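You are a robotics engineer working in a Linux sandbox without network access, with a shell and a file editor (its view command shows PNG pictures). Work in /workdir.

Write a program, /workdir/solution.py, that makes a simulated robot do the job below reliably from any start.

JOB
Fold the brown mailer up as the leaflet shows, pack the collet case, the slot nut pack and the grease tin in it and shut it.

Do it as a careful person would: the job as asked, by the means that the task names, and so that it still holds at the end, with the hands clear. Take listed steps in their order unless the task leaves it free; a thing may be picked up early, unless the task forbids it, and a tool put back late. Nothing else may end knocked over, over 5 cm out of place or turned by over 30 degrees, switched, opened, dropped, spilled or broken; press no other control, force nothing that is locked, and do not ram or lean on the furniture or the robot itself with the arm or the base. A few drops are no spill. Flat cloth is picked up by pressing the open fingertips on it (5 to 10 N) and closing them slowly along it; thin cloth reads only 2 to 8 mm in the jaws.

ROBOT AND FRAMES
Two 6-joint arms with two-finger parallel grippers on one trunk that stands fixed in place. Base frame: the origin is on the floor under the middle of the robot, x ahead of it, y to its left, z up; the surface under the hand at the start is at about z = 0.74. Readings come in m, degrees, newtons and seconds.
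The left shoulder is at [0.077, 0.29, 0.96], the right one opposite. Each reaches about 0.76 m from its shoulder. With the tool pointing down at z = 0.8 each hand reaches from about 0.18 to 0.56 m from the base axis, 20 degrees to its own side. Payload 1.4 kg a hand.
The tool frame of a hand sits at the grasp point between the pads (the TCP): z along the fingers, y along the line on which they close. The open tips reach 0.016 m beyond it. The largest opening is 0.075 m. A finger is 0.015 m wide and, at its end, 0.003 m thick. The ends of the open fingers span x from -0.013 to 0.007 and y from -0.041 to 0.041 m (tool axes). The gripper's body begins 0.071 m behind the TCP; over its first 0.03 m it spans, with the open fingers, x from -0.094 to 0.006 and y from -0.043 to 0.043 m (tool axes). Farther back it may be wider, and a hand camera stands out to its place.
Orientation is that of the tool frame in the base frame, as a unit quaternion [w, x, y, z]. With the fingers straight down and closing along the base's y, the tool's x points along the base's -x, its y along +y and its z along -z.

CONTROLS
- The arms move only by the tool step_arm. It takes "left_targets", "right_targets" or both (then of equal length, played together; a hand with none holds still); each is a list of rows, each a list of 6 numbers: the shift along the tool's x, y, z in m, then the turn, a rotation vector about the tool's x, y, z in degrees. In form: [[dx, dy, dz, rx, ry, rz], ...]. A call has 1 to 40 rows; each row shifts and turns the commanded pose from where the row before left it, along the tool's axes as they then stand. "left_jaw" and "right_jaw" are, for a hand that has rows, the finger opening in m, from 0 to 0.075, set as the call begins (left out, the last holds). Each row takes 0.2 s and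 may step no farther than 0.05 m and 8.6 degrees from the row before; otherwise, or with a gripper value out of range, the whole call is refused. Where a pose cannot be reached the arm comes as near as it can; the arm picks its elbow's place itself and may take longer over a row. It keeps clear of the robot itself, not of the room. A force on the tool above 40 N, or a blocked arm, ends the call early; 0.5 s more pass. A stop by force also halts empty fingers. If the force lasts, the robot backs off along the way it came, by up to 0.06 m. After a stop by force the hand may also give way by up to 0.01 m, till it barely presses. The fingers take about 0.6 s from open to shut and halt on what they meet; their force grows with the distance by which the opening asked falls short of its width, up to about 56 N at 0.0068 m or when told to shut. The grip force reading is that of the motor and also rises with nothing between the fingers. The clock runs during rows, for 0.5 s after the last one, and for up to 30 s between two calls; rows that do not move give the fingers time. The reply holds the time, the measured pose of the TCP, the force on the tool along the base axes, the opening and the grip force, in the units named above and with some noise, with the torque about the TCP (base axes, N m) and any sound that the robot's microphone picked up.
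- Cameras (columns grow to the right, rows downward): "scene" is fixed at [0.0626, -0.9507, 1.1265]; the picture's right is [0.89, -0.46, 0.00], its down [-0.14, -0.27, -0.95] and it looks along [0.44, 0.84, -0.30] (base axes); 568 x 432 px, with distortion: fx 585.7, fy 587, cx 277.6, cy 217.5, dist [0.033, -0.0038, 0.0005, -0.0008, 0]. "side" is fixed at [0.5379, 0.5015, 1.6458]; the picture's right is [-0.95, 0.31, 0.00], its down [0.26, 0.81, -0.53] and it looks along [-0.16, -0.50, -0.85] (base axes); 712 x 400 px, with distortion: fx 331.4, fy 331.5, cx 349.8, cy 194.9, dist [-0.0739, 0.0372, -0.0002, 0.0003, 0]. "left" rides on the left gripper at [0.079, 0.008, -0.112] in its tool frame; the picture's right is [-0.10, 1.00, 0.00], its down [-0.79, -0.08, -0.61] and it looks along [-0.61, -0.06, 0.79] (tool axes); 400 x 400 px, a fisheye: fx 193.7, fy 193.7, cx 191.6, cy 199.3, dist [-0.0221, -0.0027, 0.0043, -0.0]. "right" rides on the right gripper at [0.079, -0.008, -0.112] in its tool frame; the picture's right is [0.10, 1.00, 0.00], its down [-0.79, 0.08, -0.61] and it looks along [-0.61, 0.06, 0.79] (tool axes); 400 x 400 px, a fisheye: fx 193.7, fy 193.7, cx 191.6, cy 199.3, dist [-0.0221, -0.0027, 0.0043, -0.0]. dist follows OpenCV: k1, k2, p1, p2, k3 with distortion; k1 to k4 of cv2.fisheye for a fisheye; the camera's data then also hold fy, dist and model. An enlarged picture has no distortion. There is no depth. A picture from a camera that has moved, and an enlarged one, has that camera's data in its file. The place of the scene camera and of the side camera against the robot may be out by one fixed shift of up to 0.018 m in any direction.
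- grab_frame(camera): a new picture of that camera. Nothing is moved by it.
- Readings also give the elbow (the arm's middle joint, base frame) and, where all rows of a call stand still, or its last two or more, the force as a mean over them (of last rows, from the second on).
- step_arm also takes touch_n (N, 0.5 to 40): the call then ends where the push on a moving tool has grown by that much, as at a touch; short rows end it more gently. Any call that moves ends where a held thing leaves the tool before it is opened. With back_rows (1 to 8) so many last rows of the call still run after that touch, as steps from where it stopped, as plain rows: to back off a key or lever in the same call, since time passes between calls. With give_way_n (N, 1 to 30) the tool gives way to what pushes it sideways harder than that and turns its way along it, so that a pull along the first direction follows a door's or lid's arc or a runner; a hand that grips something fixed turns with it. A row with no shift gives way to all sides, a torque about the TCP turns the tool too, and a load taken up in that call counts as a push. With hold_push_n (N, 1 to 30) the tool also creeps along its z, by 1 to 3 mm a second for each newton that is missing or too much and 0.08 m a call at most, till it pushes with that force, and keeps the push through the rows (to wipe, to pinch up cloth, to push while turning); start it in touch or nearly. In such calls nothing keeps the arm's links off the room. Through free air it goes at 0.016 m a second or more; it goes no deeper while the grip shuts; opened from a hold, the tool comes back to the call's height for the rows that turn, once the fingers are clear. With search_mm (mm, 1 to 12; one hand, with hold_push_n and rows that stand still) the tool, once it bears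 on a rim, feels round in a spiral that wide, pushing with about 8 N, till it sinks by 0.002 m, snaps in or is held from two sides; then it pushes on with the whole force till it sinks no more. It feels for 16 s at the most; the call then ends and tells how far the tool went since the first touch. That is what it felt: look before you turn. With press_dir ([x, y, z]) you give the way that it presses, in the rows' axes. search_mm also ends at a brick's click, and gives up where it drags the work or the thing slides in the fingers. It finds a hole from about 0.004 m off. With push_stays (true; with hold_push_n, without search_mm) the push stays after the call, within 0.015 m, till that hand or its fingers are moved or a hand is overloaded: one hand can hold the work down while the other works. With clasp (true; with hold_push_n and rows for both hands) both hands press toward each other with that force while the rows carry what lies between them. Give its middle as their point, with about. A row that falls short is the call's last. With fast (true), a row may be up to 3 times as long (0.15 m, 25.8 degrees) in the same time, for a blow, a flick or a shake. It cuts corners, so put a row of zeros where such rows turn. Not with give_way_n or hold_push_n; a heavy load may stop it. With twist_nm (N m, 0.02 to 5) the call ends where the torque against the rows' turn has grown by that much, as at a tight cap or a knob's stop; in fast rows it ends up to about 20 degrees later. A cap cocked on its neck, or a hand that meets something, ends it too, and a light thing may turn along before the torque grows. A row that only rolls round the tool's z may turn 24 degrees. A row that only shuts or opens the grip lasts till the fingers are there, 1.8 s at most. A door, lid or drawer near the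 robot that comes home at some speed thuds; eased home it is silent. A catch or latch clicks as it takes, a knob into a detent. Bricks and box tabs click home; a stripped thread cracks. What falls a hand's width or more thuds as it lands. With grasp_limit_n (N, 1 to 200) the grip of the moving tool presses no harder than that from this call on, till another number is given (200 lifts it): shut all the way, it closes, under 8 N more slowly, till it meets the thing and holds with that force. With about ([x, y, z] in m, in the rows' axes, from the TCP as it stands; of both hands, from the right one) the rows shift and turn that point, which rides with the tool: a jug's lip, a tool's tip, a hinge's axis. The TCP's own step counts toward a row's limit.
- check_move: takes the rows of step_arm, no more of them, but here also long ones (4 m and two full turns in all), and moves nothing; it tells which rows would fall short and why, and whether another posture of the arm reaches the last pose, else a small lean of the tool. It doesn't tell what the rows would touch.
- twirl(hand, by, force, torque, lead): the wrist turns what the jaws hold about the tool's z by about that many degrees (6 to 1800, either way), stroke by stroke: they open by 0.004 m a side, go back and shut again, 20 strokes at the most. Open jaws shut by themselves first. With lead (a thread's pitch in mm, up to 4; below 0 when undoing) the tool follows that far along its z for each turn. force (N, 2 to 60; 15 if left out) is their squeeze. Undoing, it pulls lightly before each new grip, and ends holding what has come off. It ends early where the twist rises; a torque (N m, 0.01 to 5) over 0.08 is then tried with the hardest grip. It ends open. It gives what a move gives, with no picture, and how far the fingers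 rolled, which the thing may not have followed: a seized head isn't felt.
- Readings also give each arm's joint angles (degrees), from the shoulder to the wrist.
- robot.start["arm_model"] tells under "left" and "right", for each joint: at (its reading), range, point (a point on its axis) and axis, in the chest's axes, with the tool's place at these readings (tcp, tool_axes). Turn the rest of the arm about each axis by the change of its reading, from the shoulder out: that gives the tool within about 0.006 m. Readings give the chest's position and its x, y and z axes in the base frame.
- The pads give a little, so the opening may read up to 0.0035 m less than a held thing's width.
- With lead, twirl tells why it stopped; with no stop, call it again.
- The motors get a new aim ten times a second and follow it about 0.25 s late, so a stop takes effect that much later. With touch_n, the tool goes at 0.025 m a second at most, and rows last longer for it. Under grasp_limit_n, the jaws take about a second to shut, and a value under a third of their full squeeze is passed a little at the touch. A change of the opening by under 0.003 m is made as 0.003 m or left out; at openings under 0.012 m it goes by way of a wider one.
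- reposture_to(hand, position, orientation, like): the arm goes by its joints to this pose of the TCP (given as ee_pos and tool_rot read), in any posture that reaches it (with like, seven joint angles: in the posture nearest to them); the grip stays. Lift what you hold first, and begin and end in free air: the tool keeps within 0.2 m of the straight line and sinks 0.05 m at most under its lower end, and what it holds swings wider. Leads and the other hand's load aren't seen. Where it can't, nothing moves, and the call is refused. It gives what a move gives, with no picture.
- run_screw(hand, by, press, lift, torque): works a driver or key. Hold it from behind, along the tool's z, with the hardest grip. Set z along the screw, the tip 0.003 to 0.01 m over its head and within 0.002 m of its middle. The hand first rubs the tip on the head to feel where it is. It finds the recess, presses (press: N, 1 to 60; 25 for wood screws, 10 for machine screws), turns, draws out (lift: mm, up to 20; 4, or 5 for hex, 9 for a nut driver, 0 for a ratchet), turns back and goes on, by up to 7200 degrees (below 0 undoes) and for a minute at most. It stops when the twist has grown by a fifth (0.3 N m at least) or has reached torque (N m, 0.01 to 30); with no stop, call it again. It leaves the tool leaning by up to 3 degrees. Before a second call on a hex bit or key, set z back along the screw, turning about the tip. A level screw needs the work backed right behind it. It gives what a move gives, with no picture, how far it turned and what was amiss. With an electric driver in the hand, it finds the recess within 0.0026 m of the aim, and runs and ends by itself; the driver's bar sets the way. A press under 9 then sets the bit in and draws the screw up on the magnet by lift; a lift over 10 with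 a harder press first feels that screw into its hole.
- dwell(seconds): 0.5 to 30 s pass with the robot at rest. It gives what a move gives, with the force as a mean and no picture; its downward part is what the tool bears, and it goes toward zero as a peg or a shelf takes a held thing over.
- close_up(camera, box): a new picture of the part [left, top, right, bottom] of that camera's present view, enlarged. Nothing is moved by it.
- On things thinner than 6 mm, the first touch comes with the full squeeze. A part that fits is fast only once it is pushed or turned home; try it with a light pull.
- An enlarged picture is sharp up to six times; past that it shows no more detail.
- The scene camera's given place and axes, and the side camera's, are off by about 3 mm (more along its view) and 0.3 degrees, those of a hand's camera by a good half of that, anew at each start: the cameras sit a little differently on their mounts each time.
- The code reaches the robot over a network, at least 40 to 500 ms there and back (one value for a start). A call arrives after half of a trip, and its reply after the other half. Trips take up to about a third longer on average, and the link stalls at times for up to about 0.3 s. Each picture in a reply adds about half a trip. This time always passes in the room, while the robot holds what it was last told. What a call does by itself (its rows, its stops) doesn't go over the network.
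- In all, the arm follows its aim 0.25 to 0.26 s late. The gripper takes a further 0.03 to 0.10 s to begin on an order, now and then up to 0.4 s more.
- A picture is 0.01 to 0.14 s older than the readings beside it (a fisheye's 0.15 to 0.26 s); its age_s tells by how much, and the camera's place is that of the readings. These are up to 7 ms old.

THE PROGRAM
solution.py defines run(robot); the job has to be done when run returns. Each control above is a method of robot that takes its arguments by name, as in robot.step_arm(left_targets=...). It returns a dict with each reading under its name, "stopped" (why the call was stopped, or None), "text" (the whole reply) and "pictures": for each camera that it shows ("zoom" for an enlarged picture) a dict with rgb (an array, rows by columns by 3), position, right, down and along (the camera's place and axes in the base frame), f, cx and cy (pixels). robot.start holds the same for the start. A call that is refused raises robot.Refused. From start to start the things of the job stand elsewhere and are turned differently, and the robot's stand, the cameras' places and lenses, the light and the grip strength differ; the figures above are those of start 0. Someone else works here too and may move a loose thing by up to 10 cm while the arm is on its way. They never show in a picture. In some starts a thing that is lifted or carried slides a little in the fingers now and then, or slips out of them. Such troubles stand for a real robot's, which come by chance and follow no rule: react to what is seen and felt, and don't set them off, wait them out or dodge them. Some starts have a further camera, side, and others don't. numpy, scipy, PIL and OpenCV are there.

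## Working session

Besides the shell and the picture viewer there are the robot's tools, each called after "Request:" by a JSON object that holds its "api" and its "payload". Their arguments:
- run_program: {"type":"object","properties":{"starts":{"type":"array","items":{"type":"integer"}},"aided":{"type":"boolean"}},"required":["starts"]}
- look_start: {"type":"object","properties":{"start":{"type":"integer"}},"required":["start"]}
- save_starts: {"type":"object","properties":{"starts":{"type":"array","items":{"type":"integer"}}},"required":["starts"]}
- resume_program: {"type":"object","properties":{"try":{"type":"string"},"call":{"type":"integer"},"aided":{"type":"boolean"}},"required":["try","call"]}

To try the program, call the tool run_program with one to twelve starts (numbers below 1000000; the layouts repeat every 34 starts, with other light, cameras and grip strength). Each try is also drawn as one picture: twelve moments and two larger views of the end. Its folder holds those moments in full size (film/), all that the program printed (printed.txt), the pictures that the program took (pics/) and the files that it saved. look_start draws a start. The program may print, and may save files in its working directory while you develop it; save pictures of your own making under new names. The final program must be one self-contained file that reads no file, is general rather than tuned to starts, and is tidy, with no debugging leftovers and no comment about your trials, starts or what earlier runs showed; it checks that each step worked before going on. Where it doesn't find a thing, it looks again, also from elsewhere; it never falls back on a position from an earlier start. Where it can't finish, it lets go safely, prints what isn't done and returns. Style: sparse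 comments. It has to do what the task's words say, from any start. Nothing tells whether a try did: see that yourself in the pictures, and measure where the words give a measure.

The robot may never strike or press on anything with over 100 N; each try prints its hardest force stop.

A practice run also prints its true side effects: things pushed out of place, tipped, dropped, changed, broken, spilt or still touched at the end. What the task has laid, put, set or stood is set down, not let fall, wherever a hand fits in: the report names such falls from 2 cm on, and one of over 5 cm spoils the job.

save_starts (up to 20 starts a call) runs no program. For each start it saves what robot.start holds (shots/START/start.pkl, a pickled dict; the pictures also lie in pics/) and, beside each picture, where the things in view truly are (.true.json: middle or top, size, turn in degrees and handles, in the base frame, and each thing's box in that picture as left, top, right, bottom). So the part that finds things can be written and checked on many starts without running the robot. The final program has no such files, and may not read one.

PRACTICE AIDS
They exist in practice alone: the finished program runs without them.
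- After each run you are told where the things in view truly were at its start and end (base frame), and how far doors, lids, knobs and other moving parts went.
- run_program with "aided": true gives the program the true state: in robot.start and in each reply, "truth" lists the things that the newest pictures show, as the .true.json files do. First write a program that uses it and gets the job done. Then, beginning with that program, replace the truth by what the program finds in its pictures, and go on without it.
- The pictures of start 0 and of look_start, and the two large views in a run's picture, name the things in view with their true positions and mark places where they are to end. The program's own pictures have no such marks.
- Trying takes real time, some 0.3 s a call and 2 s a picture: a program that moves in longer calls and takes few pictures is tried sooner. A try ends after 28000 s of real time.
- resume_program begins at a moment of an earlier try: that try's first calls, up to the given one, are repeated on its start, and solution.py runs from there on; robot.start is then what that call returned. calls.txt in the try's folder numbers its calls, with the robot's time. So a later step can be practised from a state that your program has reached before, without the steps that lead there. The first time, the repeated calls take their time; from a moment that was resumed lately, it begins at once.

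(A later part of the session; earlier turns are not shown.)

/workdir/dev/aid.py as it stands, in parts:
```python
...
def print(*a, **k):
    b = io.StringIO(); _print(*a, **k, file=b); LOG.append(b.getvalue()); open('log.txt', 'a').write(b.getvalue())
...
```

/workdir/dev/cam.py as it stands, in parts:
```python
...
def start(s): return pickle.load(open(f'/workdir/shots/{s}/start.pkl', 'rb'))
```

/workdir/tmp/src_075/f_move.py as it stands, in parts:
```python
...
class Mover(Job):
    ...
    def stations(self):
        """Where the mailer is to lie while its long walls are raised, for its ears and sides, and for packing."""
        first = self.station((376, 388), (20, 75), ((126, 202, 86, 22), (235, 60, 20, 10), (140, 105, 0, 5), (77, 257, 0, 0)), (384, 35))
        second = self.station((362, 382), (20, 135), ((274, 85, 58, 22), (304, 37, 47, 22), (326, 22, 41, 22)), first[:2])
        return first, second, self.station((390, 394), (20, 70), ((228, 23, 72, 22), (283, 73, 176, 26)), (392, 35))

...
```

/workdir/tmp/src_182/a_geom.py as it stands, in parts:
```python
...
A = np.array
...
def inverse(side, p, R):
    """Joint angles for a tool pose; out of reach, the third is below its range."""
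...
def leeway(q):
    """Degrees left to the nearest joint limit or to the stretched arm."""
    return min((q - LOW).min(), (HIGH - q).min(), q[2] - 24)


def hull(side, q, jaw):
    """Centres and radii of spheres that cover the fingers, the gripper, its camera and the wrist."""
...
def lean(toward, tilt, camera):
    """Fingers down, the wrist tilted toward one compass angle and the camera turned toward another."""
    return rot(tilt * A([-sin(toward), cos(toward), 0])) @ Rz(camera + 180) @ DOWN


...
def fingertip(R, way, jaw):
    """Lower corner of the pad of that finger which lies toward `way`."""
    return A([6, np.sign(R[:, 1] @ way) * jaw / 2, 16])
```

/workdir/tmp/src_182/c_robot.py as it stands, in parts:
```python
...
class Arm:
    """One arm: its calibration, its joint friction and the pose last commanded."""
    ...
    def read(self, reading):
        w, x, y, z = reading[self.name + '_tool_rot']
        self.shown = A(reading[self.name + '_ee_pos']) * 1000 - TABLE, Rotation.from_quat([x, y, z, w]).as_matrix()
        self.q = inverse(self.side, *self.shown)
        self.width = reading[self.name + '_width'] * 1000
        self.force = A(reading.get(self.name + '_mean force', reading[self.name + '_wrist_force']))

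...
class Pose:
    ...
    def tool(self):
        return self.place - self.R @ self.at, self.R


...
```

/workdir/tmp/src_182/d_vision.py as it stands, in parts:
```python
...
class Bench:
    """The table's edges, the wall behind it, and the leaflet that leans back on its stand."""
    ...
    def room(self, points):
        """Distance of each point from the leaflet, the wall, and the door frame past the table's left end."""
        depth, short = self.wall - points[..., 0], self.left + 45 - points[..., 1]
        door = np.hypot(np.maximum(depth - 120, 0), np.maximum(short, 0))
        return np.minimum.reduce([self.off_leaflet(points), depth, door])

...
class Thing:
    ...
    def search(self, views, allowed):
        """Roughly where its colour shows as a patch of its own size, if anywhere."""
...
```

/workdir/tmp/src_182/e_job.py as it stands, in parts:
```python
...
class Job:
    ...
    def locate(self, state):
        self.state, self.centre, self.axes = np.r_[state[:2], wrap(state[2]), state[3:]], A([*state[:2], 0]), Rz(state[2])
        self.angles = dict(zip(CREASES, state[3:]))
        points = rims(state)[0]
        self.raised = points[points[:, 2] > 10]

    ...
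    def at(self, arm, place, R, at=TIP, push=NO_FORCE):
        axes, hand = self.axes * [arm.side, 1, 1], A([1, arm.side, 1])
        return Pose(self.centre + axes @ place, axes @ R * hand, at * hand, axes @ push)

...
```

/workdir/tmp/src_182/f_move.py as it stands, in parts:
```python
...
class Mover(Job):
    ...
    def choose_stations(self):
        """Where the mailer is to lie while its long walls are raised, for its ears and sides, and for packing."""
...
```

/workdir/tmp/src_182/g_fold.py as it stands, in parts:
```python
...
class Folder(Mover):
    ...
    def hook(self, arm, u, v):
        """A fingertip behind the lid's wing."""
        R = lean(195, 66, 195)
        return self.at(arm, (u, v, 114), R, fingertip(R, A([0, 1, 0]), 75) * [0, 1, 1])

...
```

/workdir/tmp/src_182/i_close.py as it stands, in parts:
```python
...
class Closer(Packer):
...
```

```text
truly, at the end (base frame, m): brown mailer middle [0.393, 0.042, 0.741], turned -87.0 degrees; collet case middle [0.394, -0.011, 0.753], turned 5.0 degrees; brown mailer inside top [0.397, 0.042, 0.743], turned -87.0 degrees; slot nut pack middle [0.384, 0.096, 0.754], turned -179.0 degrees; brown mailer left wall top middle [0.388, 0.132, 0.794], turned to 93.5 degrees (shut 90.0, open 0.0); brown mailer left front ear middle [0.358, 0.13, 0.767], turned to 89.5 degrees (shut 90.0, open 0.0); brown mailer left outer wall middle [0.388, 0.135, 0.768], turned to 89.5 degrees (shut 90.0, open 0.0); brown mailer left lid wing middle [0.389, 0.124, 0.773], turned to 88.7 degrees (shut 90.0, open 0.0); brown mailer left inner wall middle [0.389, 0.128, 0.768], turned to 85.8 degrees (shut 90.0, open 0.0); brown mailer left back ear middle [0.418, 0.133, 0.766], turned to 89.5 degrees (shut 90.0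, open 0.0); leaflet middle [0.566, -0.476, 0.873], turned -88.0 degrees; brown mailer right wall top middle [0.397, -0.048, 0.794], turned to 93.4 degrees (shut 90.0, open 0.0); brown mailer right front ear middle [0.366, -0.05, 0.767], turned to 89.5 degrees (shut 90.0, open 0.0); brown mailer right outer wall middle [0.397, -0.052, 0.768], turned to 89.5 degrees (shut 90.0, open 0.0); brown mailer lid middle [0.393, 0.042, 0.792], turned to 91.1 degrees (shut 90.0, open 0.0); brown mailer right inner wall middle [0.397, -0.044, 0.768], turned to 85.8 degrees (shut 90.0, open 0.0)
truly, parts that move: brown mailer right front ear turns from 90 (shut) to 0 (open) degrees: -0 at the start, -10.3 to 142.3 on the way, 89.5 at the end; brown mailer left front ear turns from 90 (shut) to 0 (open) degrees: -0 at the start, -6.5 to 143.8 on the way, 89.5 at the end; brown mailer front wall turns from 90 (shut) to 0 (open) degrees: 0 at the start, 0 to 139.6 on the way, 89.1 at the end; brown mailer left outer wall turns from 90 (shut) to 0 (open) degrees: -0 at the start, -0.6 to 90.7 on the way, 89.5 at the end; brown mailer left wall top turns from 90 (shut) to 0 (open) degrees: 0 at the start, -0.2 to 98.8 on the way, 93.5 at the end; brown mailer right outer wall turns from 90 (shut) to 0 (open) degrees: -0 at the start, -0.3 to 90.5 on the way, 89.5 at the end; brown mailer left inner wall turns from 90 (shut) to 0 (open) degrees: 0 at the start, -0.1 to 109.8 on the way, 85.8 at the end; brown mailer right wall top turns from 90 (shut) to 0 (open) degrees: 0 at the start, -0.2 to 95 on the way, 93.4 at the end
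The mailer is folded, packed and shut.

start 679: the program ran to its end; ended at 1188 s after 1007 calls; force stops 1, the hardest at 40 N; side effects: none; picture: runs/184_start679/film.png
truly, at the start (base frame, m): brown mailer middle [0.423, 0.1, 0.741], turned -17.0 degrees; collet case middle [0.279, -0.213, 0.75], turned -39.0 degrees; brown mailer inside top [0.424, 0.103, 0.743], turned -17.0 degrees; slot nut pack middle [0.311, -0.092, 0.751], turned -16.0 degrees; grease tin middle [0.442, 0.42, 0.749], turned -53.0 degrees; brown mailer left front ear middle [0.291, 0.058, 0.741], turned to -0.0 degrees (shut 90.0, open 0.0); brown mailer left inner wall middle [0.252, 0.153, 0.741], turned to 0.0 degrees (shut 90.0, open 0.0); brown mailer left wall top middle [0.28, 0.144, 0.741], turned to 0.0 degrees (shut 90.0, open 0.0); brown mailer front wall middle [0.399, 0.023, 0.741], turned to 0.0 degrees (shut 90.0, open 0.0); brown mailer left back ear middle [0.338, 0.209, 0.741], turned to 0.0 degrees (shut 90.0, open 0.0); brown mailer left outer wall middle [0.308, 0.135, 0.741], turned to -0.0 degrees (shut 90.0, open 0.0); brown mailer left lid wing middle [0.374, 0.283, 0.741], turned to 0.0 degrees (shut 90.0, open 0.0); brown mailer back wall middle [0.447, 0.177, 0.741], turned to -0.0 degrees (shut 90.0, open 0.0); brown mailer right front ear middle [0.508, -0.01, 0.741], turned to -0.0 degrees (shut 90.0, open 0.0); brown mailer lid middle [0.47, 0.252, 0.741], turned to -0.0 degrees (shut 90.0, open 0.0); brown mailer tuck flap middle [0.492, 0.324, 0.741], turned to -0.0 degrees (shut 90.0, open 0.0)
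truly, at the end (base frame, m): brown mailer middle [0.391, 0.012, 0.741], turned -90.0 degrees; collet case middle [0.385, -0.04, 0.753], turned -2.0 degrees; brown mailer inside top [0.395, 0.012, 0.743], turned -90.0 degrees; slot nut pack middle [0.386, 0.067, 0.754], turned -4.0 degrees; grease tin middle [0.38, 0.014, 0.752], turned -53.0 degrees; brown mailer left wall top middle [0.391, 0.102, 0.794], turned to 93.4 degrees (shut 90.0, open 0.0); brown mailer left front ear middle [0.36, 0.102, 0.767], turned to 89.5 degrees (shut 90.0, open 0.0); brown mailer left outer wall middle [0.391, 0.105, 0.768], turned to 89.5 degrees (shut 90.0, open 0.0); brown mailer left lid wing middle [0.391, 0.094, 0.773], turned to 88.7 degrees (shut 90.0, open 0.0); brown mailer left inner wall middle [0.391, 0.098, 0.768], turned to 85.8 degrees (shut 90.0, open 0.0); brown mailer left back ear middle [0.421, 0.102, 0.766], turned to 89.5 degrees (shut 90.0, open 0.0); brown mailer right wall top middle [0.39, -0.078, 0.794], turned to 93.7 degrees (shut 90.0, open 0.0); brown mailer right front ear middle [0.359, -0.078, 0.767], turned to 89.5 degrees (shut 90.0, open 0.0); brown mailer right outer wall middle [0.39, -0.082, 0.768], turned to 89.5 degrees (shut 90.0, open 0.0); leaflet middle [0.591, -0.44, 0.873], turned -91.0 degrees; brown mailer right inner wall middle [0.39, -0.075, 0.768], turned to 85.6 degrees (shut 90.0, open 0.0)
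truly, parts that move: brown mailer left front ear turns from 90 (shut) to 0 (open) degrees: -0 at the start, -5.7 to 140.2 on the way, 89.5 at the end; brown mailer left inner wall turns from 90 (shut) to 0 (open) degrees: 0 at the start, -0.1 to 99 on the way, 85.8 at the end; brown mailer left wall top turns from 90 (shut) to 0 (open) degrees: 0 at the start, -0.2 to 98.5 on the way, 93.4 at the end; brown mailer front wall turns from 90 (shut) to 0 (open) degrees: 0 at the start, -0.2 to 139.7 on the way, 89.1 at the end; brown mailer left back ear turns from 90 (shut) to 0 (open) degrees: 0 at the start, -5.1 to 140.7 on the way, 89.5 at the end; brown mailer left outer wall turns from 90 (shut) to 0 (open) degrees: -0 at the start, -2.3 to 90.7 on the way, 89.5 at the end; brown mailer left lid wing turns from 90 (shut) to 0 (open) degrees: 0 at the start, -4.5 to 88.8 on the way, 88.7 at the end; brown mailer back wall turns from 90 (shut) to 0 (open) degrees: -0 at the start, -0 to 91.5 on the way, 91.4 at the end
bringing the mailer into place: a finger slips off the edge
rolling a side wall in: stopped in row 7 (right hand): the force on the tool passed its limit at 40 N (the readings are from after the stop); the commanded pose is now the measured one
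The mailer is folded, packed and shut.

start 680: the program ran to its end; ended at 1125 s after 897 calls; force stops 0; side effects: none; picture: runs/184_start680/film.png
truly, at the start (base frame, m): brown mailer middle [0.486, 0.077, 0.741], turned 42.0 degrees; collet case middle [0.41, -0.392, 0.75], turned -61.0 degrees; brown mailer inside top [0.484, 0.08, 0.743], turned 42.0 degrees; slot nut pack middle [0.381, -0.187, 0.751], turned 89.0 degrees; grease tin middle [0.581, 0.349, 0.749], turned -111.0 degrees; brown mailer left inner wall middle [0.354, -0.043, 0.741], turned to 0.0 degrees (shut 90.0, open 0.0); brown mailer left wall top middle [0.375, -0.024, 0.741], turned to 0.0 degrees (shut 90.0, open 0.0); brown mailer left outer wall middle [0.398, -0.004, 0.741], turned to -0.0 degrees (shut 90.0, open 0.0); brown mailer left front ear middle [0.456, -0.058, 0.741], turned to -0.0 degrees (shut 90.0, open 0.0); brown mailer left back ear middle [0.349, 0.059, 0.741], turned to 0.0 degrees (shut 90.0, open 0.0); brown mailer tuck flap middle [0.328, 0.251, 0.741], turned to -0.0 degrees (shut 90.0, open 0.0); brown mailer left lid wing middle [0.303, 0.128, 0.741], turned to 0.0 degrees (shut 90.0, open 0.0); brown mailer right lid wing middle [0.453, 0.264, 0.741], turned to 0.0 degrees (shut 90.0, open 0.0); brown mailer front wall middle [0.54, 0.018, 0.741], turned to 0.0 degrees (shut 90.0, open 0.0); brown mailer back wall middle [0.432, 0.137, 0.741], turned to -0.0 degrees (shut 90.0, open 0.0); brown mailer lid middle [0.379, 0.195, 0.741], turned to -0.0 degrees (shut 90.0, open 0.0)
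truly, at the end (base frame, m): brown mailer middle [0.396, 0.05, 0.741], turned -85.0 degrees; collet case middle [0.397, -0.004, 0.753], turned 12.0 degrees; brown mailer inside top [0.4, 0.05, 0.743], turned -85.0 degrees; slot nut pack middle [0.389, 0.101, 0.754], turned 5.0 degrees; grease tin middle [0.381, 0.048, 0.752], turned -113.0 degrees; brown mailer left wall top middle [0.388, 0.139, 0.794], turned to 93.5 degrees (shut 90.0, open 0.0); brown mailer left outer wall middle [0.388, 0.143, 0.768], turned to 89.5 degrees (shut 90.0, open 0.0); brown mailer left lid wing middle [0.389, 0.132, 0.773], turned to 88.7 degrees (shut 90.0, open 0.0); brown mailer left inner wall middle [0.388, 0.136, 0.768], turned to 85.8 degrees (shut 90.0, open 0.0); brown mailer left back ear middle [0.418, 0.142, 0.766], turned to 89.5 degrees (shut 90.0, open 0.0); leaflet middle [0.606, -0.426, 0.873], turned -98.0 degrees; brown mailer right wall top middle [0.404, -0.04, 0.794], turned to 93.3 degrees (shut 90.0, open 0.0); brown mailer right outer wall middle [0.404, -0.044, 0.768], turned to 89.5 degrees (shut 90.0, open 0.0); brown mailer lid middle [0.396, 0.05, 0.792], turned to 91.1 degrees (shut 90.0, open 0.0); brown mailer right inner wall middle [0.403, -0.037, 0.768], turned to 86.0 degrees (shut 90.0, open 0.0); brown mailer right lid wing middle [0.403, -0.033, 0.773], turned to 88.7 degrees (shut 90.0, open 0.0)
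truly, parts that move: brown mailer left inner wall turns from 90 (shut) to 0 (open) degrees: 0 at the start, 0 to 106.8 on the way, 85.8 at the end; brown mailer left wall top turns from 90 (shut) to 0 (open) degrees: 0 at the start, 0 to 98.8 on the way, 93.5 at the end; brown mailer left outer wall turns from 90 (shut) to 0 (open) degrees: -0 at the start, -4.7 to 90.7 on the way, 89.5 at the end; brown mailer left front ear turns from 90 (shut) to 0 (open) degrees: -0 at the start, -4.6 to 145.4 on the way, 89.5 at the end; brown mailer left back ear turns from 90 (shut) to 0 (open) degrees: 0 at the start, -4.1 to 130.5 on the way, 89.5 at the end; brown mailer tuck flap turns from 90 (shut) to 0 (open) degrees: -0 at the start, -0 to 133.5 on the way, 88.4 at the end; brown mailer left lid wing turns from 90 (shut) to 0 (open) degrees: 0 at the start, -7.6 to 90.6 on the way, 88.7 at the end; brown mailer right lid wing turns from 90 (shut) to 0 (open) degrees: 0 at the start, 0 to 90 on the way, 88.7 at the end
bringing the mailer into place: a finger slips off the edge
The mailer is folded, packed and shut.

start 681: the program ran to its end; ended at 990 s after 850 calls; force stops 0; side effects: none; picture: runs/184_start681/film.png
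truly, at the start (base frame, m): brown mailer middle [0.347, -0.02, 0.741], turned -66.0 degrees; collet case middle [0.295, -0.468, 0.75], turned 141.0 degrees; brown mailer inside top [0.351, -0.019, 0.743], turned -66.0 degrees; slot nut pack middle [0.256, -0.348, 0.751], turned 100.0 degrees; grease tin middle [0.246, 0.261, 0.749], turned -39.0 degrees; brown mailer front wall middle [0.274, -0.053, 0.741], turned to 0.0 degrees (shut 90.0, open 0.0); brown mailer left front ear middle [0.229, 0.051, 0.741], turned to -0.0 degrees (shut 90.0, open 0.0); brown mailer left outer wall middle [0.298, 0.089, 0.741], turned to -0.0 degrees (shut 90.0, open 0.0); brown mailer left wall top middle [0.286, 0.117, 0.741], turned to 0.0 degrees (shut 90.0, open 0.0); brown mailer left inner wall middle [0.274, 0.143, 0.741], turned to 0.0 degrees (shut 90.0, open 0.0); leaflet middle [0.465, -0.536, 0.873], turned -90.0 degrees; brown mailer back wall middle [0.421, 0.012, 0.741], turned to -0.0 degrees (shut 90.0, open 0.0); brown mailer left back ear middle [0.373, 0.115, 0.741], turned to 0.0 degrees (shut 90.0, open 0.0); brown mailer right front ear middle [0.321, -0.156, 0.741], turned to -0.0 degrees (shut 90.0, open 0.0); brown mailer right inner wall middle [0.42, -0.184, 0.741], turned to 0.0 degrees (shut 90.0, open 0.0); brown mailer right outer wall middle [0.396, -0.13, 0.741], turned to -0.0 degrees (shut 90.0, open 0.0)
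truly, at the end (base frame, m): brown mailer middle [0.408, 0.032, 0.741], turned -90.0 degrees; collet case middle [0.403, -0.024, 0.753], turned -178.0 degrees; brown mailer inside top [0.412, 0.032, 0.743], turned -90.0 degrees; slot nut pack middle [0.403, 0.085, 0.754], turned -179.0 degrees; brown mailer left wall top middle [0.408, 0.123, 0.794], turned to 93.7 degrees (shut 90.0, open 0.0); leaflet middle [0.465, -0.536, 0.873], turned -90.0 degrees; brown mailer left outer wall middle [0.408, 0.126, 0.768], turned to 89.5 degrees (shut 90.0, open 0.0); brown mailer left lid wing middle [0.408, 0.115, 0.773], turned to 88.7 degrees (shut 90.0, open 0.0); brown mailer left inner wall middle [0.408, 0.119, 0.768], turned to 85.5 degrees (shut 90.0, open 0.0); brown mailer left back ear middle [0.438, 0.123, 0.766], turned to 89.5 degrees (shut 90.0, open 0.0); brown mailer right wall top middle [0.409, -0.058, 0.794], turned to 93.3 degrees (shut 90.0, open 0.0); brown mailer right front ear middle [0.378, -0.058, 0.767], turned to 89.5 degrees (shut 90.0, open 0.0); brown mailer right outer wall middle [0.409, -0.061, 0.768], turned to 89.5 degrees (shut 90.0, open 0.0); brown mailer lid middle [0.409, 0.032, 0.792], turned to 91.1 degrees (shut 90.0, open 0.0); brown mailer right inner wall middle [0.409, -0.054, 0.768], turned to 85.9 degrees (shut 90.0, open 0.0); brown mailer right lid wing middle [0.409, -0.05, 0.773], turned to 88.7 degrees (shut 90.0, open 0.0)
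truly, parts that move: brown mailer front wall turns from 90 (shut) to 0 (open) degrees: 0 at the start, 0 to 139.7 on the way, 89 at the end; brown mailer left front ear turns from 90 (shut) to 0 (open) degrees: -0 at the start, -5.2 to 144.2 on the way, 89.5 at the end; brown mailer left outer wall turns from 90 (shut) to 0 (open) degrees: -0 at the start, -2.9 to 90.5 on the way, 89.5 at the end; brown mailer left wall top turns from 90 (shut) to 0 (open) degrees: 0 at the start, -0.4 to 98.7 on the way, 93.7 at the end; brown mailer left inner wall turns from 90 (shut) to 0 (open) degrees: 0 at the start, -0.3 to 99.4 on the way, 85.5 at the end; brown mailer back wall turns from 90 (shut) to 0 (open) degrees: -0 at the start, -0 to 91.5 on the way, 91.4 at the end; brown mailer left back ear turns from 90 (shut) to 0 (open) degrees: 0 at the start, -3.7 to 128.9 on the way, 89.5 at the end; brown mailer right front ear turns from 90 (shut) to 0 (open) degrees: -0 at the start, -10.4 to 143.1 on the way, 89.5 at the end
The mailer is folded, packed and shut.
```

```bash
cd /workdir; cat -n runs/184_start671/printed.txt | cut -c1-135 | head -14; wc -l runs/184_start671/printed.txt; grep -n "def erect" -A32 src/g_fold.py; sed -n '/def fold_ears/,$p' src/g_fold.py; grep -n "def hull" -A22 src/a_geom.py; grep -n "class Bench" -A62 src/d_vision.py
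```

```text
     1	bringing the mailer into place: a finger slips off the edge
     2	bringing the mailer into place: a finger slips off the edge
     3	setting the walls upright: the left hand is not where it was sent
     4	setting the walls upright: the left hand is not where it was sent
     5	setting the walls upright: stopped in row 19 (left hand): the arm was blocked (forearm on something outside); the commanded pose
     6	setting the walls upright: stopped in row 19 (left hand): the arm was blocked (forearm on something outside); the commanded pose
     7	setting the walls upright: the left hand is not where it was sent
     8	setting the walls upright: stopped in row 19 (left hand): the arm was blocked (forearm on something outside); the commanded pose
     9	setting the walls upright: stopped in row 19 (left hand): the arm was blocked (forearm on something outside); the commanded pose
    10	setting the walls upright: stopped in row 19 (left hand): the arm was blocked (forearm on something outside); the commanded pose
    11	setting the walls upright: stopped in row 14 (left hand): the arm was blocked; the commanded pose is now the measured one
    12	setting the walls upright: stopped in row 19 (left hand): the arm was blocked (forearm on something outside); the commanded pose
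    13	setting the walls upright: stopped in row 19 (left hand): the arm was blocked (forearm on something outside); the commanded pose
    14	setting the walls upright: stopped in row 19 (left hand): the arm was blocked (forearm on something outside); the commanded pose
23 runs/184_start671/printed.txt
201:    def erect(self):
202-        """Folding the ears has leant both walls outward: nudge them upright again."""
203-        (L, R), poke = self.arms, lean(180, 25, 180)
204-
205-        def stage(u, v, front, height=40):
206-            return self.hook(L, u, v), self.at(R, (-55, front, height), poke, fingertip(poke, A([0, -1, 0]), 50) * [0, 1, 1])
207-
208-        behind = np.interp(self.angles['back'], (55, 72), (160, 118))
209-        self.travel(dict(zip((L, R), stage(-165, behind, -82, 90))), {L: 75, R: 50})
210-        for stages in ([(-108, behind, -82), (-108, 50, -55)], [(-108, 75, -70), (-108, 100, -82), (-165, 100, -82, 90)]):
211-            self.rig.lines(dict(zip((L, R), zip(*(stage(*s) for s in stages)))), speed=60)
212-            tell(self, 'erect')
213-
214-    def on_side(self, arm, outer, top, inner, R, jaw, push=0., reach=33, lift=0, finger=ALONG):
215-        """A fingertip on the outer face of a side's inner wall."""
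216-        return self.on_panel(arm, 'innerL', {'outerL': outer, 'topL': top, 'innerL': inner}, (-153.1 - reach, -3, lift - 3),
217-                             R, fingertip(R, finger, jaw) * [0, 1, 1], UP * push, True)
218-
219-    def side_angles(self, arm):
220-        """How far a side's outer wall is raised, and how far its inner wall is bent against that."""
221-        outer, top, inner = (self.angles[name + END[arm.side]] for name in SIDE)
222-        return A([outer, top + inner])
223-
224-    def lift_side(self, arm):
225-        """Get one finger under a flat side and crease it up far enough for the shut fingers."""
226-        def scoop(outer, reach, lift=0, push=0):
227-            top = max(outer / 10, bent * (outer > 10))
228-            return self.on_side(arm, outer, top, outer / 10, Rz(24) @ askew(180, 52, -90, 8), 32, push, reach, lift, -ALONG)
229-
230-        raised, bent = self.side_angles(arm)
231-        if raised + bent < 14:
232-            self.prise(arm, (-204.2, 0), 54, 10, 8, 56, 125, 7, 52, 24)
233-        self.travel({arm: scoop(0, 72, 35)}, {arm: 32})
    def fold_ears(self):
        def ear(arm, wall):
            return f'{wall} ear{END[arm.side]}'

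        def unfolded(arm):
            return [wall for wall in ('back', 'front') if not self.stand(least - 4 * (wall == 'front'), ear(arm, wall))]

        def step(arm):
            self.square_up(self.stations[1])
            self.hold_base(self.other(arm))
            for wall in unfolded(arm):
                self.fold_ear(arm, wall)
            self.leave_base(self.other(arm))

        for least in (75, 75, 70, 65):
            for arm in self.arms:
                expected = {'back': (74, 6), 'front': (77, 6), **{ear(arm, wall): (82, 10) for wall in unfolded(arm)}}
                self.keep_upright(66)
                self.attempt('folding the ears in', lambda: step(arm), expected, lambda: not unfolded(arm), 1, needed=False)
            self.keep_upright(79)
            if not any(map(unfolded, self.arms)):
                return
        raise Trouble('the ears do not stay folded in')

    def fold_sides(self):
        for _ in range(4):
            for arm in (self.right, self.left):
                clicks, expected = self.rig.clicks + 2, {}
                self.attempt('rolling a side wall in', lambda: self.roll_side(arm, clicks, expected), expected,
                             lambda: arm in self.locked or self.rig.clicks >= clicks, 7)
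                if arm not in self.locked:
                    break
            if len(self.locked) == 2:
                self.square_box()
            if len(self.locked) == 2:
                return
        raise Trouble('the side walls do not stay locked')
134:def hull(side, q, jaw):
135-    """Centres and radii of spheres that cover the fingers, the gripper, its camera and the wrist."""
136-    p, R, points, axes = forward(side, q)
137-    y = jaw / 2
138-    half = A([(0, y, 10, 8), (-18, y + 4, -8, 10), (-45, y + 5, -26, 12), (-82, 34, -62, 22), (-10, 32, -70, 18)])
139-    hand = np.vstack([half, half * (1, -1, 1, 1), (81, 8 * side, -122, 26), (-44, 0, -125, 36)])
140-    wrist = points[4], points[4] + side * axes[4] * 80, points[3], (2 * points[3] + points[2]) / 3
141-    return np.vstack([p + hand[:, :3] @ R.T, wrist]), np.r_[hand[:, 3], 42, 52, 48, 36]
142-
143-
144-def lean(toward, tilt, camera):
145-    """Fingers down, the wrist tilted toward one compass angle and the camera turned toward another."""
146-    return rot(tilt * A([-sin(toward), cos(toward), 0])) @ Rz(camera + 180) @ DOWN
147-
148-
149-def askew(outward, tilt, camera, dip):
150-    """Jaws along a compass direction and tilted that way, then dipped toward the camera."""
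151-    return rot(dip * A([-sin(camera), cos(camera), 0])) @ lean(outward, tilt, camera)
152-
153-
154-def fingertip(R, way, jaw):
155-    """Lower corner of the pad of that finger which lies toward `way`."""
156-    return A([6, np.sign(R[:, 1] @ way) * jaw / 2, 16])
244:class Bench:
245-    """The table's edges, the wall behind it, and the leaflet that leans back on its stand."""
246-    SHEET = A([(150 * up, y, 260 * up) for up in np.linspace(0, 1, 30) for y in np.linspace(-420, 0, 42)])
247-    FACING = A([-.866, 0, .5])
248-
249-    def __init__(self, views):
250-        mat = plan_view(views, [view.mat for view in views]) > .3 + .1 * len(views)
251-        x, y, _ = GRID[cv2.morphologyEx(mat.astype('u1'), cv2.MORPH_OPEN, np.ones((5, 5))) > 0].T
252-        if len(x) < 2000:
253-            raise Trouble('the table is not in sight')
254-        self.near, self.wall = np.percentile(x, (.3, 99.7))
255-        self.right, self.left = np.percentile(y, (.1, 99.8))
256-        paper = [view.colours['white'] + .4 * view.card - view.green for view in views]
257-
258-        def score(place):
259-            sheet, normal, total = self.SHEET @ Rz(place[2]).T + (*place[:2], 0), Rz(place[2]) @ self.FACING, 0
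260-            for view, image in zip(views, paper):
261-                rays = sheet - view.eye
262-                total += view.sample(image, view.pixels(sheet)) @ (abs(rays @ normal) / (np.linalg.norm(rays, axis=1) + 30) ** 3)
263-            return total
264-
265-        first = max(((self.wall - depth, y, 0) for depth in (280, 220) for y in range(-450, 100, 60)), key=score)
266-        place = climb(score, first, (24, 24, 8))[0]
267-        self.corner, self.axes = A([*place[:2], 0]), Rz(place[2])
268-
269-    def off_leaflet(self, points):
270-        points = (points - self.corner) @ self.axes
271-        outside = A([points @ self.FACING, abs(points[..., 1] + 210) - 210, points[..., 2] - 265])
272-        return np.linalg.norm(np.maximum(outside, 0), axis=0) + np.minimum(outside.max(0), 0)
273-
274-    def room(self, points):
275-        """Distance of each point from the leaflet, the wall, and the door frame past the table's left end."""
276-        depth, short = self.wall - points[..., 0], self.left + 45 - points[..., 1]
277-        door = np.hypot(np.maximum(depth - 120, 0), np.maximum(short, 0))
278-        return np.minimum.reduce([self.off_leaflet(points), depth, door])
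279-
280-    def on_table(self, points, margin=0):
281-        x, y = points[..., 0], points[..., 1]
282-        return (x > self.near + margin) & (x < self.wall - margin) & (y < self.left - margin) & (y > self.right + margin)
283-
284-
285-class Thing:
286-    """One of the things to pack: its looks, where it lies, and its berth in the mailer."""
287-
288-    def __init__(self, name, colour, size, berth, tilt):
289-        self.name, self.colour, self.berth, self.tilt = name, colour, berth, tilt
290-        self.place, self.yaw, self.upset = None, 0., False
291-        self.set_size(size)
292-
293-    def set_size(self, size):
294-        self.size, self.round = A(size, float), size[0] == size[1]
295-        self.radius = size[0] / 2 if self.round else np.hypot(*size[:2]) / 2
296-        outline = [(cos(a), sin(a)) for a in range(0, 360, 20)] if self.round else [(1, 1), (-1, 1), (-1, -1), (1, -1)]
297-        self.corners = A([(x / 2, y / 2, z) for z in (1, .66 * self.round) for x, y in outline]) * self.size
298-
299-    def name_sides(self, by_ends):
300-        """The jaws close across its second size: make that its width, or its length to take it by its ends."""
301-        if (self.size[1] > self.size[0]) != by_ends:
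302-            self.set_size(self.size[[1, 0, 2]])
303-            self.yaw += 90
304-
305-    def points(self):
306-        top = self.corners[:len(self.corners) // 2]
```

View /workdir/runs/184_start671/film.png

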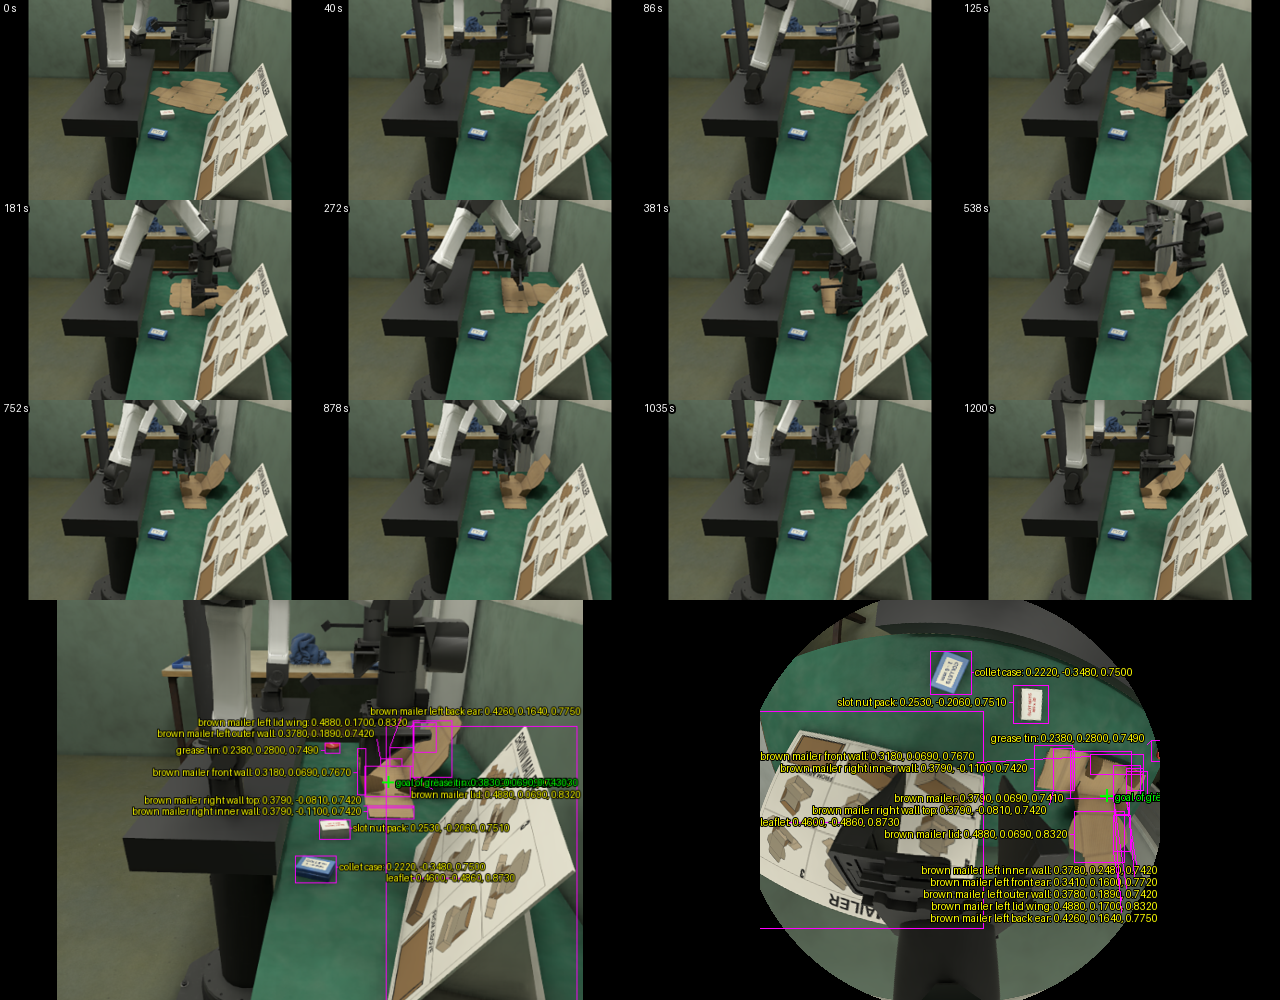

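```bash
cd /workdir; grep -n "def hook" -A8 src/g_fold.py; grep -n "self.hook(" src/*.py; python3 - <<'E'
import glob,re
print([d.split('/')[1] for d in sorted(glob.glob('runs/*_start*/state_e.pkl')) if int(re.findall(r'start(\d+)',d)[0])%34==25])
E
cat dev/x4.py; sed -n '/^class Rig/,$p' src/c_robot.py | sed -n 1,150p
```

```text
196:    def hook(self, arm, u, v):
197-        """A fingertip behind the lid's wing."""
198-        R = lean(195, 66, 195)
199-        return self.at(arm, (u, v, 114), R, fingertip(R, A([0, 1, 0]), 75) * [0, 1, 1])
200-
201-    def erect(self):
202-        """Folding the ears has leant both walls outward: nudge them upright again."""
203-        (L, R), poke = self.arms, lean(180, 25, 180)
204-
src/g_fold.py:206:            return self.hook(L, u, v), self.at(R, (-55, front, height), poke, fingertip(poke, A([0, -1, 0]), 50) * [0, 1, 1])
['093_start93', '113_start127', '136_start161', '139_start229', '151_start263', '154_start263', '160_start399', '171_start467', '177_start637']
def run(robot): play(robot)
class Rig:
    """Both arms, moved along true world poses."""

    def __init__(self, robot):
        self.robot = robot
        self.left, self.right = Arm('left', LEFT, robot.start), Arm('right', RIGHT, robot.start)
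        self.arms = self.left, self.right
        self.clicks = 0

    def call(self, control, **arguments):
        try:
            reply = getattr(self.robot, control)(**arguments)
        except self.robot.Refused as refusal:
            raise Trouble(f'{control} was refused: {refusal}') from None
        self.clicks += sum(line.count('click') for line in reply['text'].split('\n') if 'heard' in line)
        if 'left_ee_pos' in reply:
            for arm in self.arms:
                arm.read(reply)
        return reply

    def play(self, arms, stages, options):
        """Play stages, each a command for every arm, up to the first that the robot would not follow."""
        def targets(batch):
            return {arm.name + '_targets': [a[k].row_to(b[k]).tolist() for a, b in zip(batch, batch[1:])]
                    for k, arm in enumerate(arms)}

        while len(stages) > 1:
            batch = stages[:41]
            listed = re.findall(r'fall short: row ([\d, ]+)', self.call('check_move', **targets(batch))['text'])
            short = {int(row) for rows in listed for row in rows.split(',')}
            free = min(set(range(1, 43)) - short)
            if 1 < free < len(batch) and max(a.stride(b) for a, b in zip(batch[0], batch[free])) < 1:
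                del stages[1:free]
                continue
            batch = batch[:min(short, default=41)]
            reply = self.call('step_arm', **targets(batch if batch[1:] else batch * 2), **options)
            fell_short = re.search(r'out of reach.*?row (\d+)', reply['text'])
            for arm, command in zip(arms, batch[int(fell_short[1]) - 1 if fell_short else -1]):
                arm.stand_at(command)
                arm.adrift |= bool(fell_short)
            if reply['stopped']:
                for arm in self.arms:
                    arm.reset()
                    arm.adrift = True
            if reply['stopped'] or short or fell_short:
                raise Trouble(reply['stopped'] or 'a pose is out of reach')
            del stages[:40]

    def send(self, commands, jaws=None):
        """Play a list of commands for each arm, in step."""
        stages, options = [[arm.sent for arm in commands]], {}
        for i in range(max(map(len, commands.values()))):
            pairs = [(last, seq[min(i, len(seq) - 1)]) for last, seq in zip(stages[-1], commands.values())]
            n = 1 + int(max(a.stride(b) for a, b in pairs))
            stages += [[a.toward(b, k / n) for a, b in pairs] for k in range(1, n + 1)]
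        for arm, jaw in (jaws or {}).items():
            arm.jaw = float(np.clip(jaw, 0, 75))
            options[arm.name + '_jaw'] = arm.jaw / 1000
        self.play(list(commands), stages, options)
        for arm in commands:
            if np.linalg.norm(arm.pose(arm.goal)[0] - arm.pose()[0]) > 25 + 6 * np.linalg.norm(arm.push):
                arm.adrift = True
                if np.linalg.norm(arm.force) < 3:
                    arm.reset()
                raise Trouble(f'the {arm.name} hand is not where it was sent')

    def lines(self, paths, speed=100, jaws=None, rest=1):
        """Straight lines through each arm's waypoints, in step, at `speed` mm a second."""
        rows = {arm: [] for arm in paths}
        last = {arm: (*arm.pose(arm.goal), arm.push) for arm in paths}
        for goals in zip(*paths.values()):
            legs, n = {}, 1
            for arm, goal in zip(paths, goals):
                p0, R0, push0 = last[arm]
                start, turn = p0 + R0 @ goal.at, rotvec(R0.T @ goal.R)
                legs[arm], last[arm] = (goal, start, R0, turn, push0), (*goal.tool(), goal.push)
                n = max(n, 1 + int(max(np.linalg.norm(goal.place - start) / (speed * .2),
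                                       np.linalg.norm(turn) / min(6, 2 + speed / 25),
                                       np.linalg.norm(goal.push - push0) / (.8 + .25 * np.linalg.norm(push0)))))
            for arm, (goal, start, R0, turn, push0) in legs.items():
                for s in np.arange(1, n + 1) / n:
                    R = R0 @ rot(turn * s)
                    q = arm.solve(start + (goal.place - start) * s - R @ goal.at, R)
                    if leeway(q) < -11:
                        for moved in paths:
                            moved.stand_at(moved.sent)
                        raise Trouble(f'the {arm.name} arm cannot reach')
                    rows[arm].append(arm.row(in_range(arm.side, q, goal.at), goal.at, push0 + (goal.push - push0) * s))
        self.send({arm: seq + seq[-1:] * rest for arm, seq in rows.items()}, jaws)

    def move(self, arm, *waypoints, jaw=None, **options):
        self.lines({arm: waypoints}, jaws=None if jaw is None else {arm: jaw}, **options)

    def swing(self, goals, jaws=None, rest=1):
        """Joint-wise move through free air to one pose for each arm."""
        def rows(arm):
            q0, (p, R) = arm.goal, goals[arm].tool()
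            q1 = np.clip(arm.solve(p, R), LOW + 1.5, HIGH - 1.5)
            n = 1 + int(max(abs(q1 - q0).max() / 7, np.linalg.norm(p - arm.pose(q0)[0]) / 35))
            way = [arm.row(q0 + (q1 - q0) * s) for s in np.arange(1, n + 1) / n]
            return way + way[-1:] * rest

        self.send({arm: rows(arm) for arm in goals}, jaws)
        for arm in goals:
            if arm.adrift and np.linalg.norm(arm.force) < 15:
                self.resync(arm)
                self.send({arm: rows(arm)})

    def resync(self, arm):
        """After a stop the robot's command is only roughly known: set it outright, in free air."""
        p, R = arm.shown
        x, y, z, w = Rotation.from_matrix(R).as_quat()
        with suppress(Trouble):
            reply = self.call('reposture_to', hand=arm.name, position=((p + TABLE + UP * 8) / 1000).tolist(),
                              orientation=[w, x, y, z], like=np.insert(arm.q, 2, 0).tolist())
            arm.reset()
            if not reply['stopped']:
                arm.sent, arm.adrift = Command(p + UP * 8, R, arm.q), False

    def settle(self, arm, within=1.):
        """Take out what joint friction has left of the error, in free air."""
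        for _ in range(3):
            goal = arm.goal
            error = goal - arm.q
            if np.linalg.norm(arm.pose(goal)[0] - arm.pose()[0]) < within or abs(error).max() > 3:
                return
            short = np.sign(error) == arm.way
            arm.trim = arm.trim + np.where(short, error, 0)
            arm.goal = np.where(short | (abs(error) < .12), goal, arm.q)
            self.send({arm: [arm.row(goal)] * 2})

    def grip(self, arm, jaw, rows=4):
        self.send({arm: [arm.sent] * rows}, {arm: jaw})

    def wait(self, seconds):
        self.call('dwell', seconds=seconds)
```

```bash
cd /workdir; cat > tmp/er.py <<'E'
import glob, pickle, re, sys, json
import numpy as np
exec(''.join(open(f).read() for f in sorted(glob.glob('src/*.py'))))
np.set_printoptions(precision=0, suppress=True, linewidth=200)
def load(run, tag='b'):
    d = pickle.load(open(f'runs/{run}/state_{tag}.pkl', 'rb')); job = Closer.__new__(Closer)
    job.bench = Bench.__new__(Bench); job.bench.__dict__.update(d['bench']); job.arms = []
    for v in d['arms']: a = Arm.__new__(Arm); a.__dict__.update(v); job.arms.append(a)
    job.left, job.right = job.arms; job.locate(d['rest']['state']); job.choose_stations(); return job
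if __name__ == '__main__':
    job = load('177_start637'); b = job.bench
    print('wall', b.wall, 'left', b.left, 'near', b.near, [s.goal for s in job.stations])
    job.locate(np.r_[379, 69, -90, job.state[3:]]); L = job.left
    for v in (100, 118, 135, 150, 160):
        for u in (-165, -108):
            q = inverse(1, *job.hook(L, u, v).tool()); c, r = hull(1, q, 75); g = b.room(c) - r
            print(v, u, 'room', g.min().round(), 'sphere', g.argmin(), c[g.argmin()], 'last4', g[-4:], c[-4:].ravel())
E
python3 tmp/er.py; python3 - <<'E'
import glob, json, re
L=[l.split() for l in open('/workdir/runs/184_start671/calls.txt')]
print(len(L)); print([ (l[0],l[1]) for l in L if 'grab_frame' in l][-54:-30:2])
E
grep -h "erect\|upright" runs/17[0-9]_start*/log.txt | grep -v "erect |" | sort | uniq -c | head; for r in 177_start637 171_start467 160_start399; do grep -B1 -A2 "erect |" runs/$r/log.txt | cut -c1-150 | head -6; done
```

```text
wall 640.0 left 355.0 near 155.0 [array([376.,  35., -90.]), array([368.,  59., -90.]), array([392.,  34., -90.])]
100 -165 room -10.0 sphere 13 [482. 383. 240.] last4 [ 78. -10.  83. 162.] [404. 368. 228. 482. 383. 240. 394. 366. 302. 328. 353. 353.]
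100 -108 room 45.0 sphere 13 [475. 313. 265.] last4 [104.  45. 126. 195.] [404. 311. 228. 475. 313. 265. 371. 310. 294. 308. 308. 351.]
118 -165 room -25.0 sphere 13 [500. 383. 242.] last4 [ 61. -25.  67. 147.] [422. 368. 228. 500. 383. 242. 410. 366. 301. 343. 353. 351.]
118 -108 room 39.0 sphere 13 [493. 313. 265.] last4 [ 90.  39. 111. 180.] [422. 311. 228. 493. 313. 265. 388. 310. 294. 324. 308. 349.]
135 -165 room -34.0 sphere 13 [517. 382. 243.] last4 [ 45. -34.  52. 133.] [439. 368. 228. 517. 382. 243. 426. 366. 301. 357. 353. 348.]
135 -108 room 35.0 sphere 13 [510. 313. 265.] last4 [ 78.  35.  98. 167.] [439. 311. 228. 510. 313. 265. 405. 310. 294. 339. 308. 346.]
150 -165 room -33.0 sphere 13 [532. 381. 244.] last4 [ 31. -33.  39. 121.] [454. 368. 228. 532. 381. 244. 440. 366. 301. 370. 353. 346.]
150 -108 room 35.0 sphere 13 [525. 313. 265.] last4 [ 69.  35.  86. 155.] [454. 311. 228. 525. 313. 265. 420. 310. 294. 353. 308. 344.]
160 -165 room -33.0 sphere 13 [541. 381. 245.] last4 [ 22. -33.  31. 113.] [464. 368. 228. 541. 381. 245. 449. 365. 301. 378. 354. 344.]
160 -108 room 35.0 sphere 13 [535. 313. 265.] last4 [ 63.  35.  79. 147.] [464. 311. 228. 535. 313. 265. 430. 310. 294. 362. 308. 343.]
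850
[('274', '374.1'), ('294', '393.8'), ('330', '465.9'), ('364', '538.5'), ('384', '565.5'), ('404', '592.0'), ('424', '618.3'), ('444', '643.4'), ('464', '669.9'), ('484', '696.5'), ('509', '742.8'), ('529', '767.3')]
  [300] near left sphere 13 3
[301] erect | 371,54 y-88.8 t0 front=84 back=89 wingL=4
  [302] near left sphere 13 4
[303] erect | 371,54 y-88.5 t0 back=81
  [306] near left sphere 13 4
[309] seen [368.6  56.7 -88. ] err [-2.4  2.7  0.3] 
  [310] near left sphere 13 -18
[311] erect | 372,81 y-86.9 t0 front=82 back=89 wingL=4
  [312] near left sphere 13 -3
[313] erect | 372,81 y-86.9 t0 back=80
  [316] near left sphere 13 -2
[319] seen [369.5  83.1 -86.4] err [-2.5  2.1  0.5] feL=88/79
  [307] near left sphere 13 -19
[308] erect | 370,79 y-88.5 t0 front=82 back=88 wingL=5
  [309] near left sphere 13 -3
[310] erect | 370,79 y-88.1 t0 back=81
  [313] near left sphere 13 -3
[316] seen [367.   81.1 -87.6] err [-3.   2.1  0.5] feL=86/73 beL=78/73
```

```bash
cd /workdir; cat > tmp/near.py <<'E'
import glob, re, collections
agg = collections.defaultdict(list); n = 0; blocked = collections.Counter()
for f in sorted(glob.glob('runs/1[5-8][0-9]_start*/log.txt')):
    run = f.split('/')[1]
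    if int(run[:3]) < 156 or int(run[:3]) in (180, 181): continue
    L = open(f).read().split('\n'); n += 1; stage = '-'
    for i, l in enumerate(L):
        m = re.match(r'== saved (\w)', l)
        if m: stage = m[1]
        if 'stopped:' in l and 'blocked' in l: blocked[run] += 1
        m = re.search(r'near (\w+) sphere (\d+) (-?\d+)', l)
        if m and int(m[3]) < -4:
            tag = next((re.sub(r'[\d\[\]().,-]+', '', x.split('|')[0].split(' at ')[0]).strip()[:10] for x in L[i:] if x.startswith('[')), '')
            agg[stage, tag, m[1], m[2]].append((int(m[3]), int(run.split('start')[1]) % 34, run[:3]))
print(n, 'runs; blocked:', dict(blocked))
for k, v in sorted(agg.items(), key=lambda i: min(i[1]))[:14]: print(k, len(v), sorted(v)[:3], sorted({x[1] for x in v}))
E
python3 tmp/near.py; cat > tmp/er2.py <<'E'
exec(open('tmp/er.py').read().split("if __name__")[0])
runs = {}
for d in sorted(glob.glob('runs/1[6-7][0-9]_start*/state_b.pkl')): runs[int(re.findall(r'start(\d+)', d)[0]) % 34] = d.split('/')[1]
print(len(runs))
for k, run in sorted(runs.items()):
    job = load(run); L = job.left; g = job.stations[1].goal; job.locate(np.r_[g + (10, 12, 0), job.state[3:]]); out = []
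    for tilt in (66, 52, 40, 28):
        R = lean(195, tilt, 195); P = [job.at(L, (-165, v, 114), R, fingertip(R, A([0, 1, 0]), 75) * [0, 1, 1]) for v in (100, 118, 160)]
        out.append((round(min(job.room(L, p) for p in P)), round(min(leeway(inverse(1, *p.tool())) for p in P))))
    work = min(job.room(L, job.hook(L, -108, v)) for v in (50, 118, 160))
    if out[0][0] < 25: print(k, g[:2], 'wall', job.bench.wall, 'left', job.bench.left, out, 'work', round(work))
E
python3 tmp/er2.py
```

```text
103 runs; blocked: {'161_start378': 1, '170_start440': 1}
('-', 'fit', 'left', '13') 2 [(-40, 4, '161'), (-38, 4, '161')] [4]
('f', 'shut', 'left', '13') 58 [(-33, 2, '160'), (-29, 2, '170'), (-23, 2, '160')] [1, 2, 4, 7, 8]
('p', 'seen      ', 'left', '13') 4 [(-30, 4, '160'), (-20, 4, '160'), (-19, 4, '160')] [4]
('p', '', 'right', '13') 2 [(-28, 8, '171'), (-23, 8, '160')] [8]
('b', 'erect', 'left', '13') 21 [(-28, 25, '160'), (-27, 25, '171'), (-23, 25, '160')] [2, 25]
('f', 'prised  r/', 'left', '13') 101 [(-22, 1, '170'), (-21, 1, '160'), (-21, 2, '160')] [1, 2, 4, 6, 7, 8, 25]
('f', 'let go', 'left', '13') 17 [(-22, 1, '170'), (-22, 2, '160'), (-20, 1, '160')] [1, 2, 4, 6, 7, 8, 25]
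('s', 'slot n    ', 'right', '13') 2 [(-11, 14, '156'), (-8, 14, '156')] [14]
('b', 'seen     e', 'left', '13') 4 [(-10, 2, '171'), (-8, 2, '170'), (-8, 25, '160')] [2, 25]
('f', 'up', 'left', '13') 4 [(-9, 1, '170'), (-7, 1, '160'), (-7, 2, '160')] [1, 2]
('e', 'seen    er', 'right', '8') 5 [(-9, 8, '171'), (-9, 8, '171'), (-9, 8, '171')] [8]
('e', 'under', 'right', '8') 4 [(-8, 8, '171'), (-8, 8, '171'), (-8, 8, '171')] [8]
('f', 'out', 'left', '13') 1 [(-6, 25, '177')] [25]
('f', 'seen     e', 'left', '13') 1 [(-5, 25, '177')] [25]
34
1 [374.  83.] wall 635.0 left 410.0 [(-9, 22), (27, 36), (18, 39), (8, 34)] work 39
2 [374.  93.] wall 635.0 left 400.0 [(-31, 22), (5, 34), (18, 37), (8, 33)] work 37
4 [374. 104.] wall 630.0 left 460.0 [(15, 20), (22, 31), (13, 36), (3, 32)] work 32
6 [374.  37.] wall 640.0 left 365.0 [(1, 23), (33, 38), (24, 45), (14, 37)] work 51
19 [386.  36.] wall 690.0 left 360.0 [(-1, 23), (34, 38), (62, 43), (52, 35)] work 66
20 [386.  35.] wall 685.0 left 355.0 [(-6, 23), (30, 38), (57, 43), (47, 35)] work 61
25 [368.  59.] wall 640.0 left 355.0 [(-35, 22), (2, 37), (29, 43), (20, 37)] work 33
```

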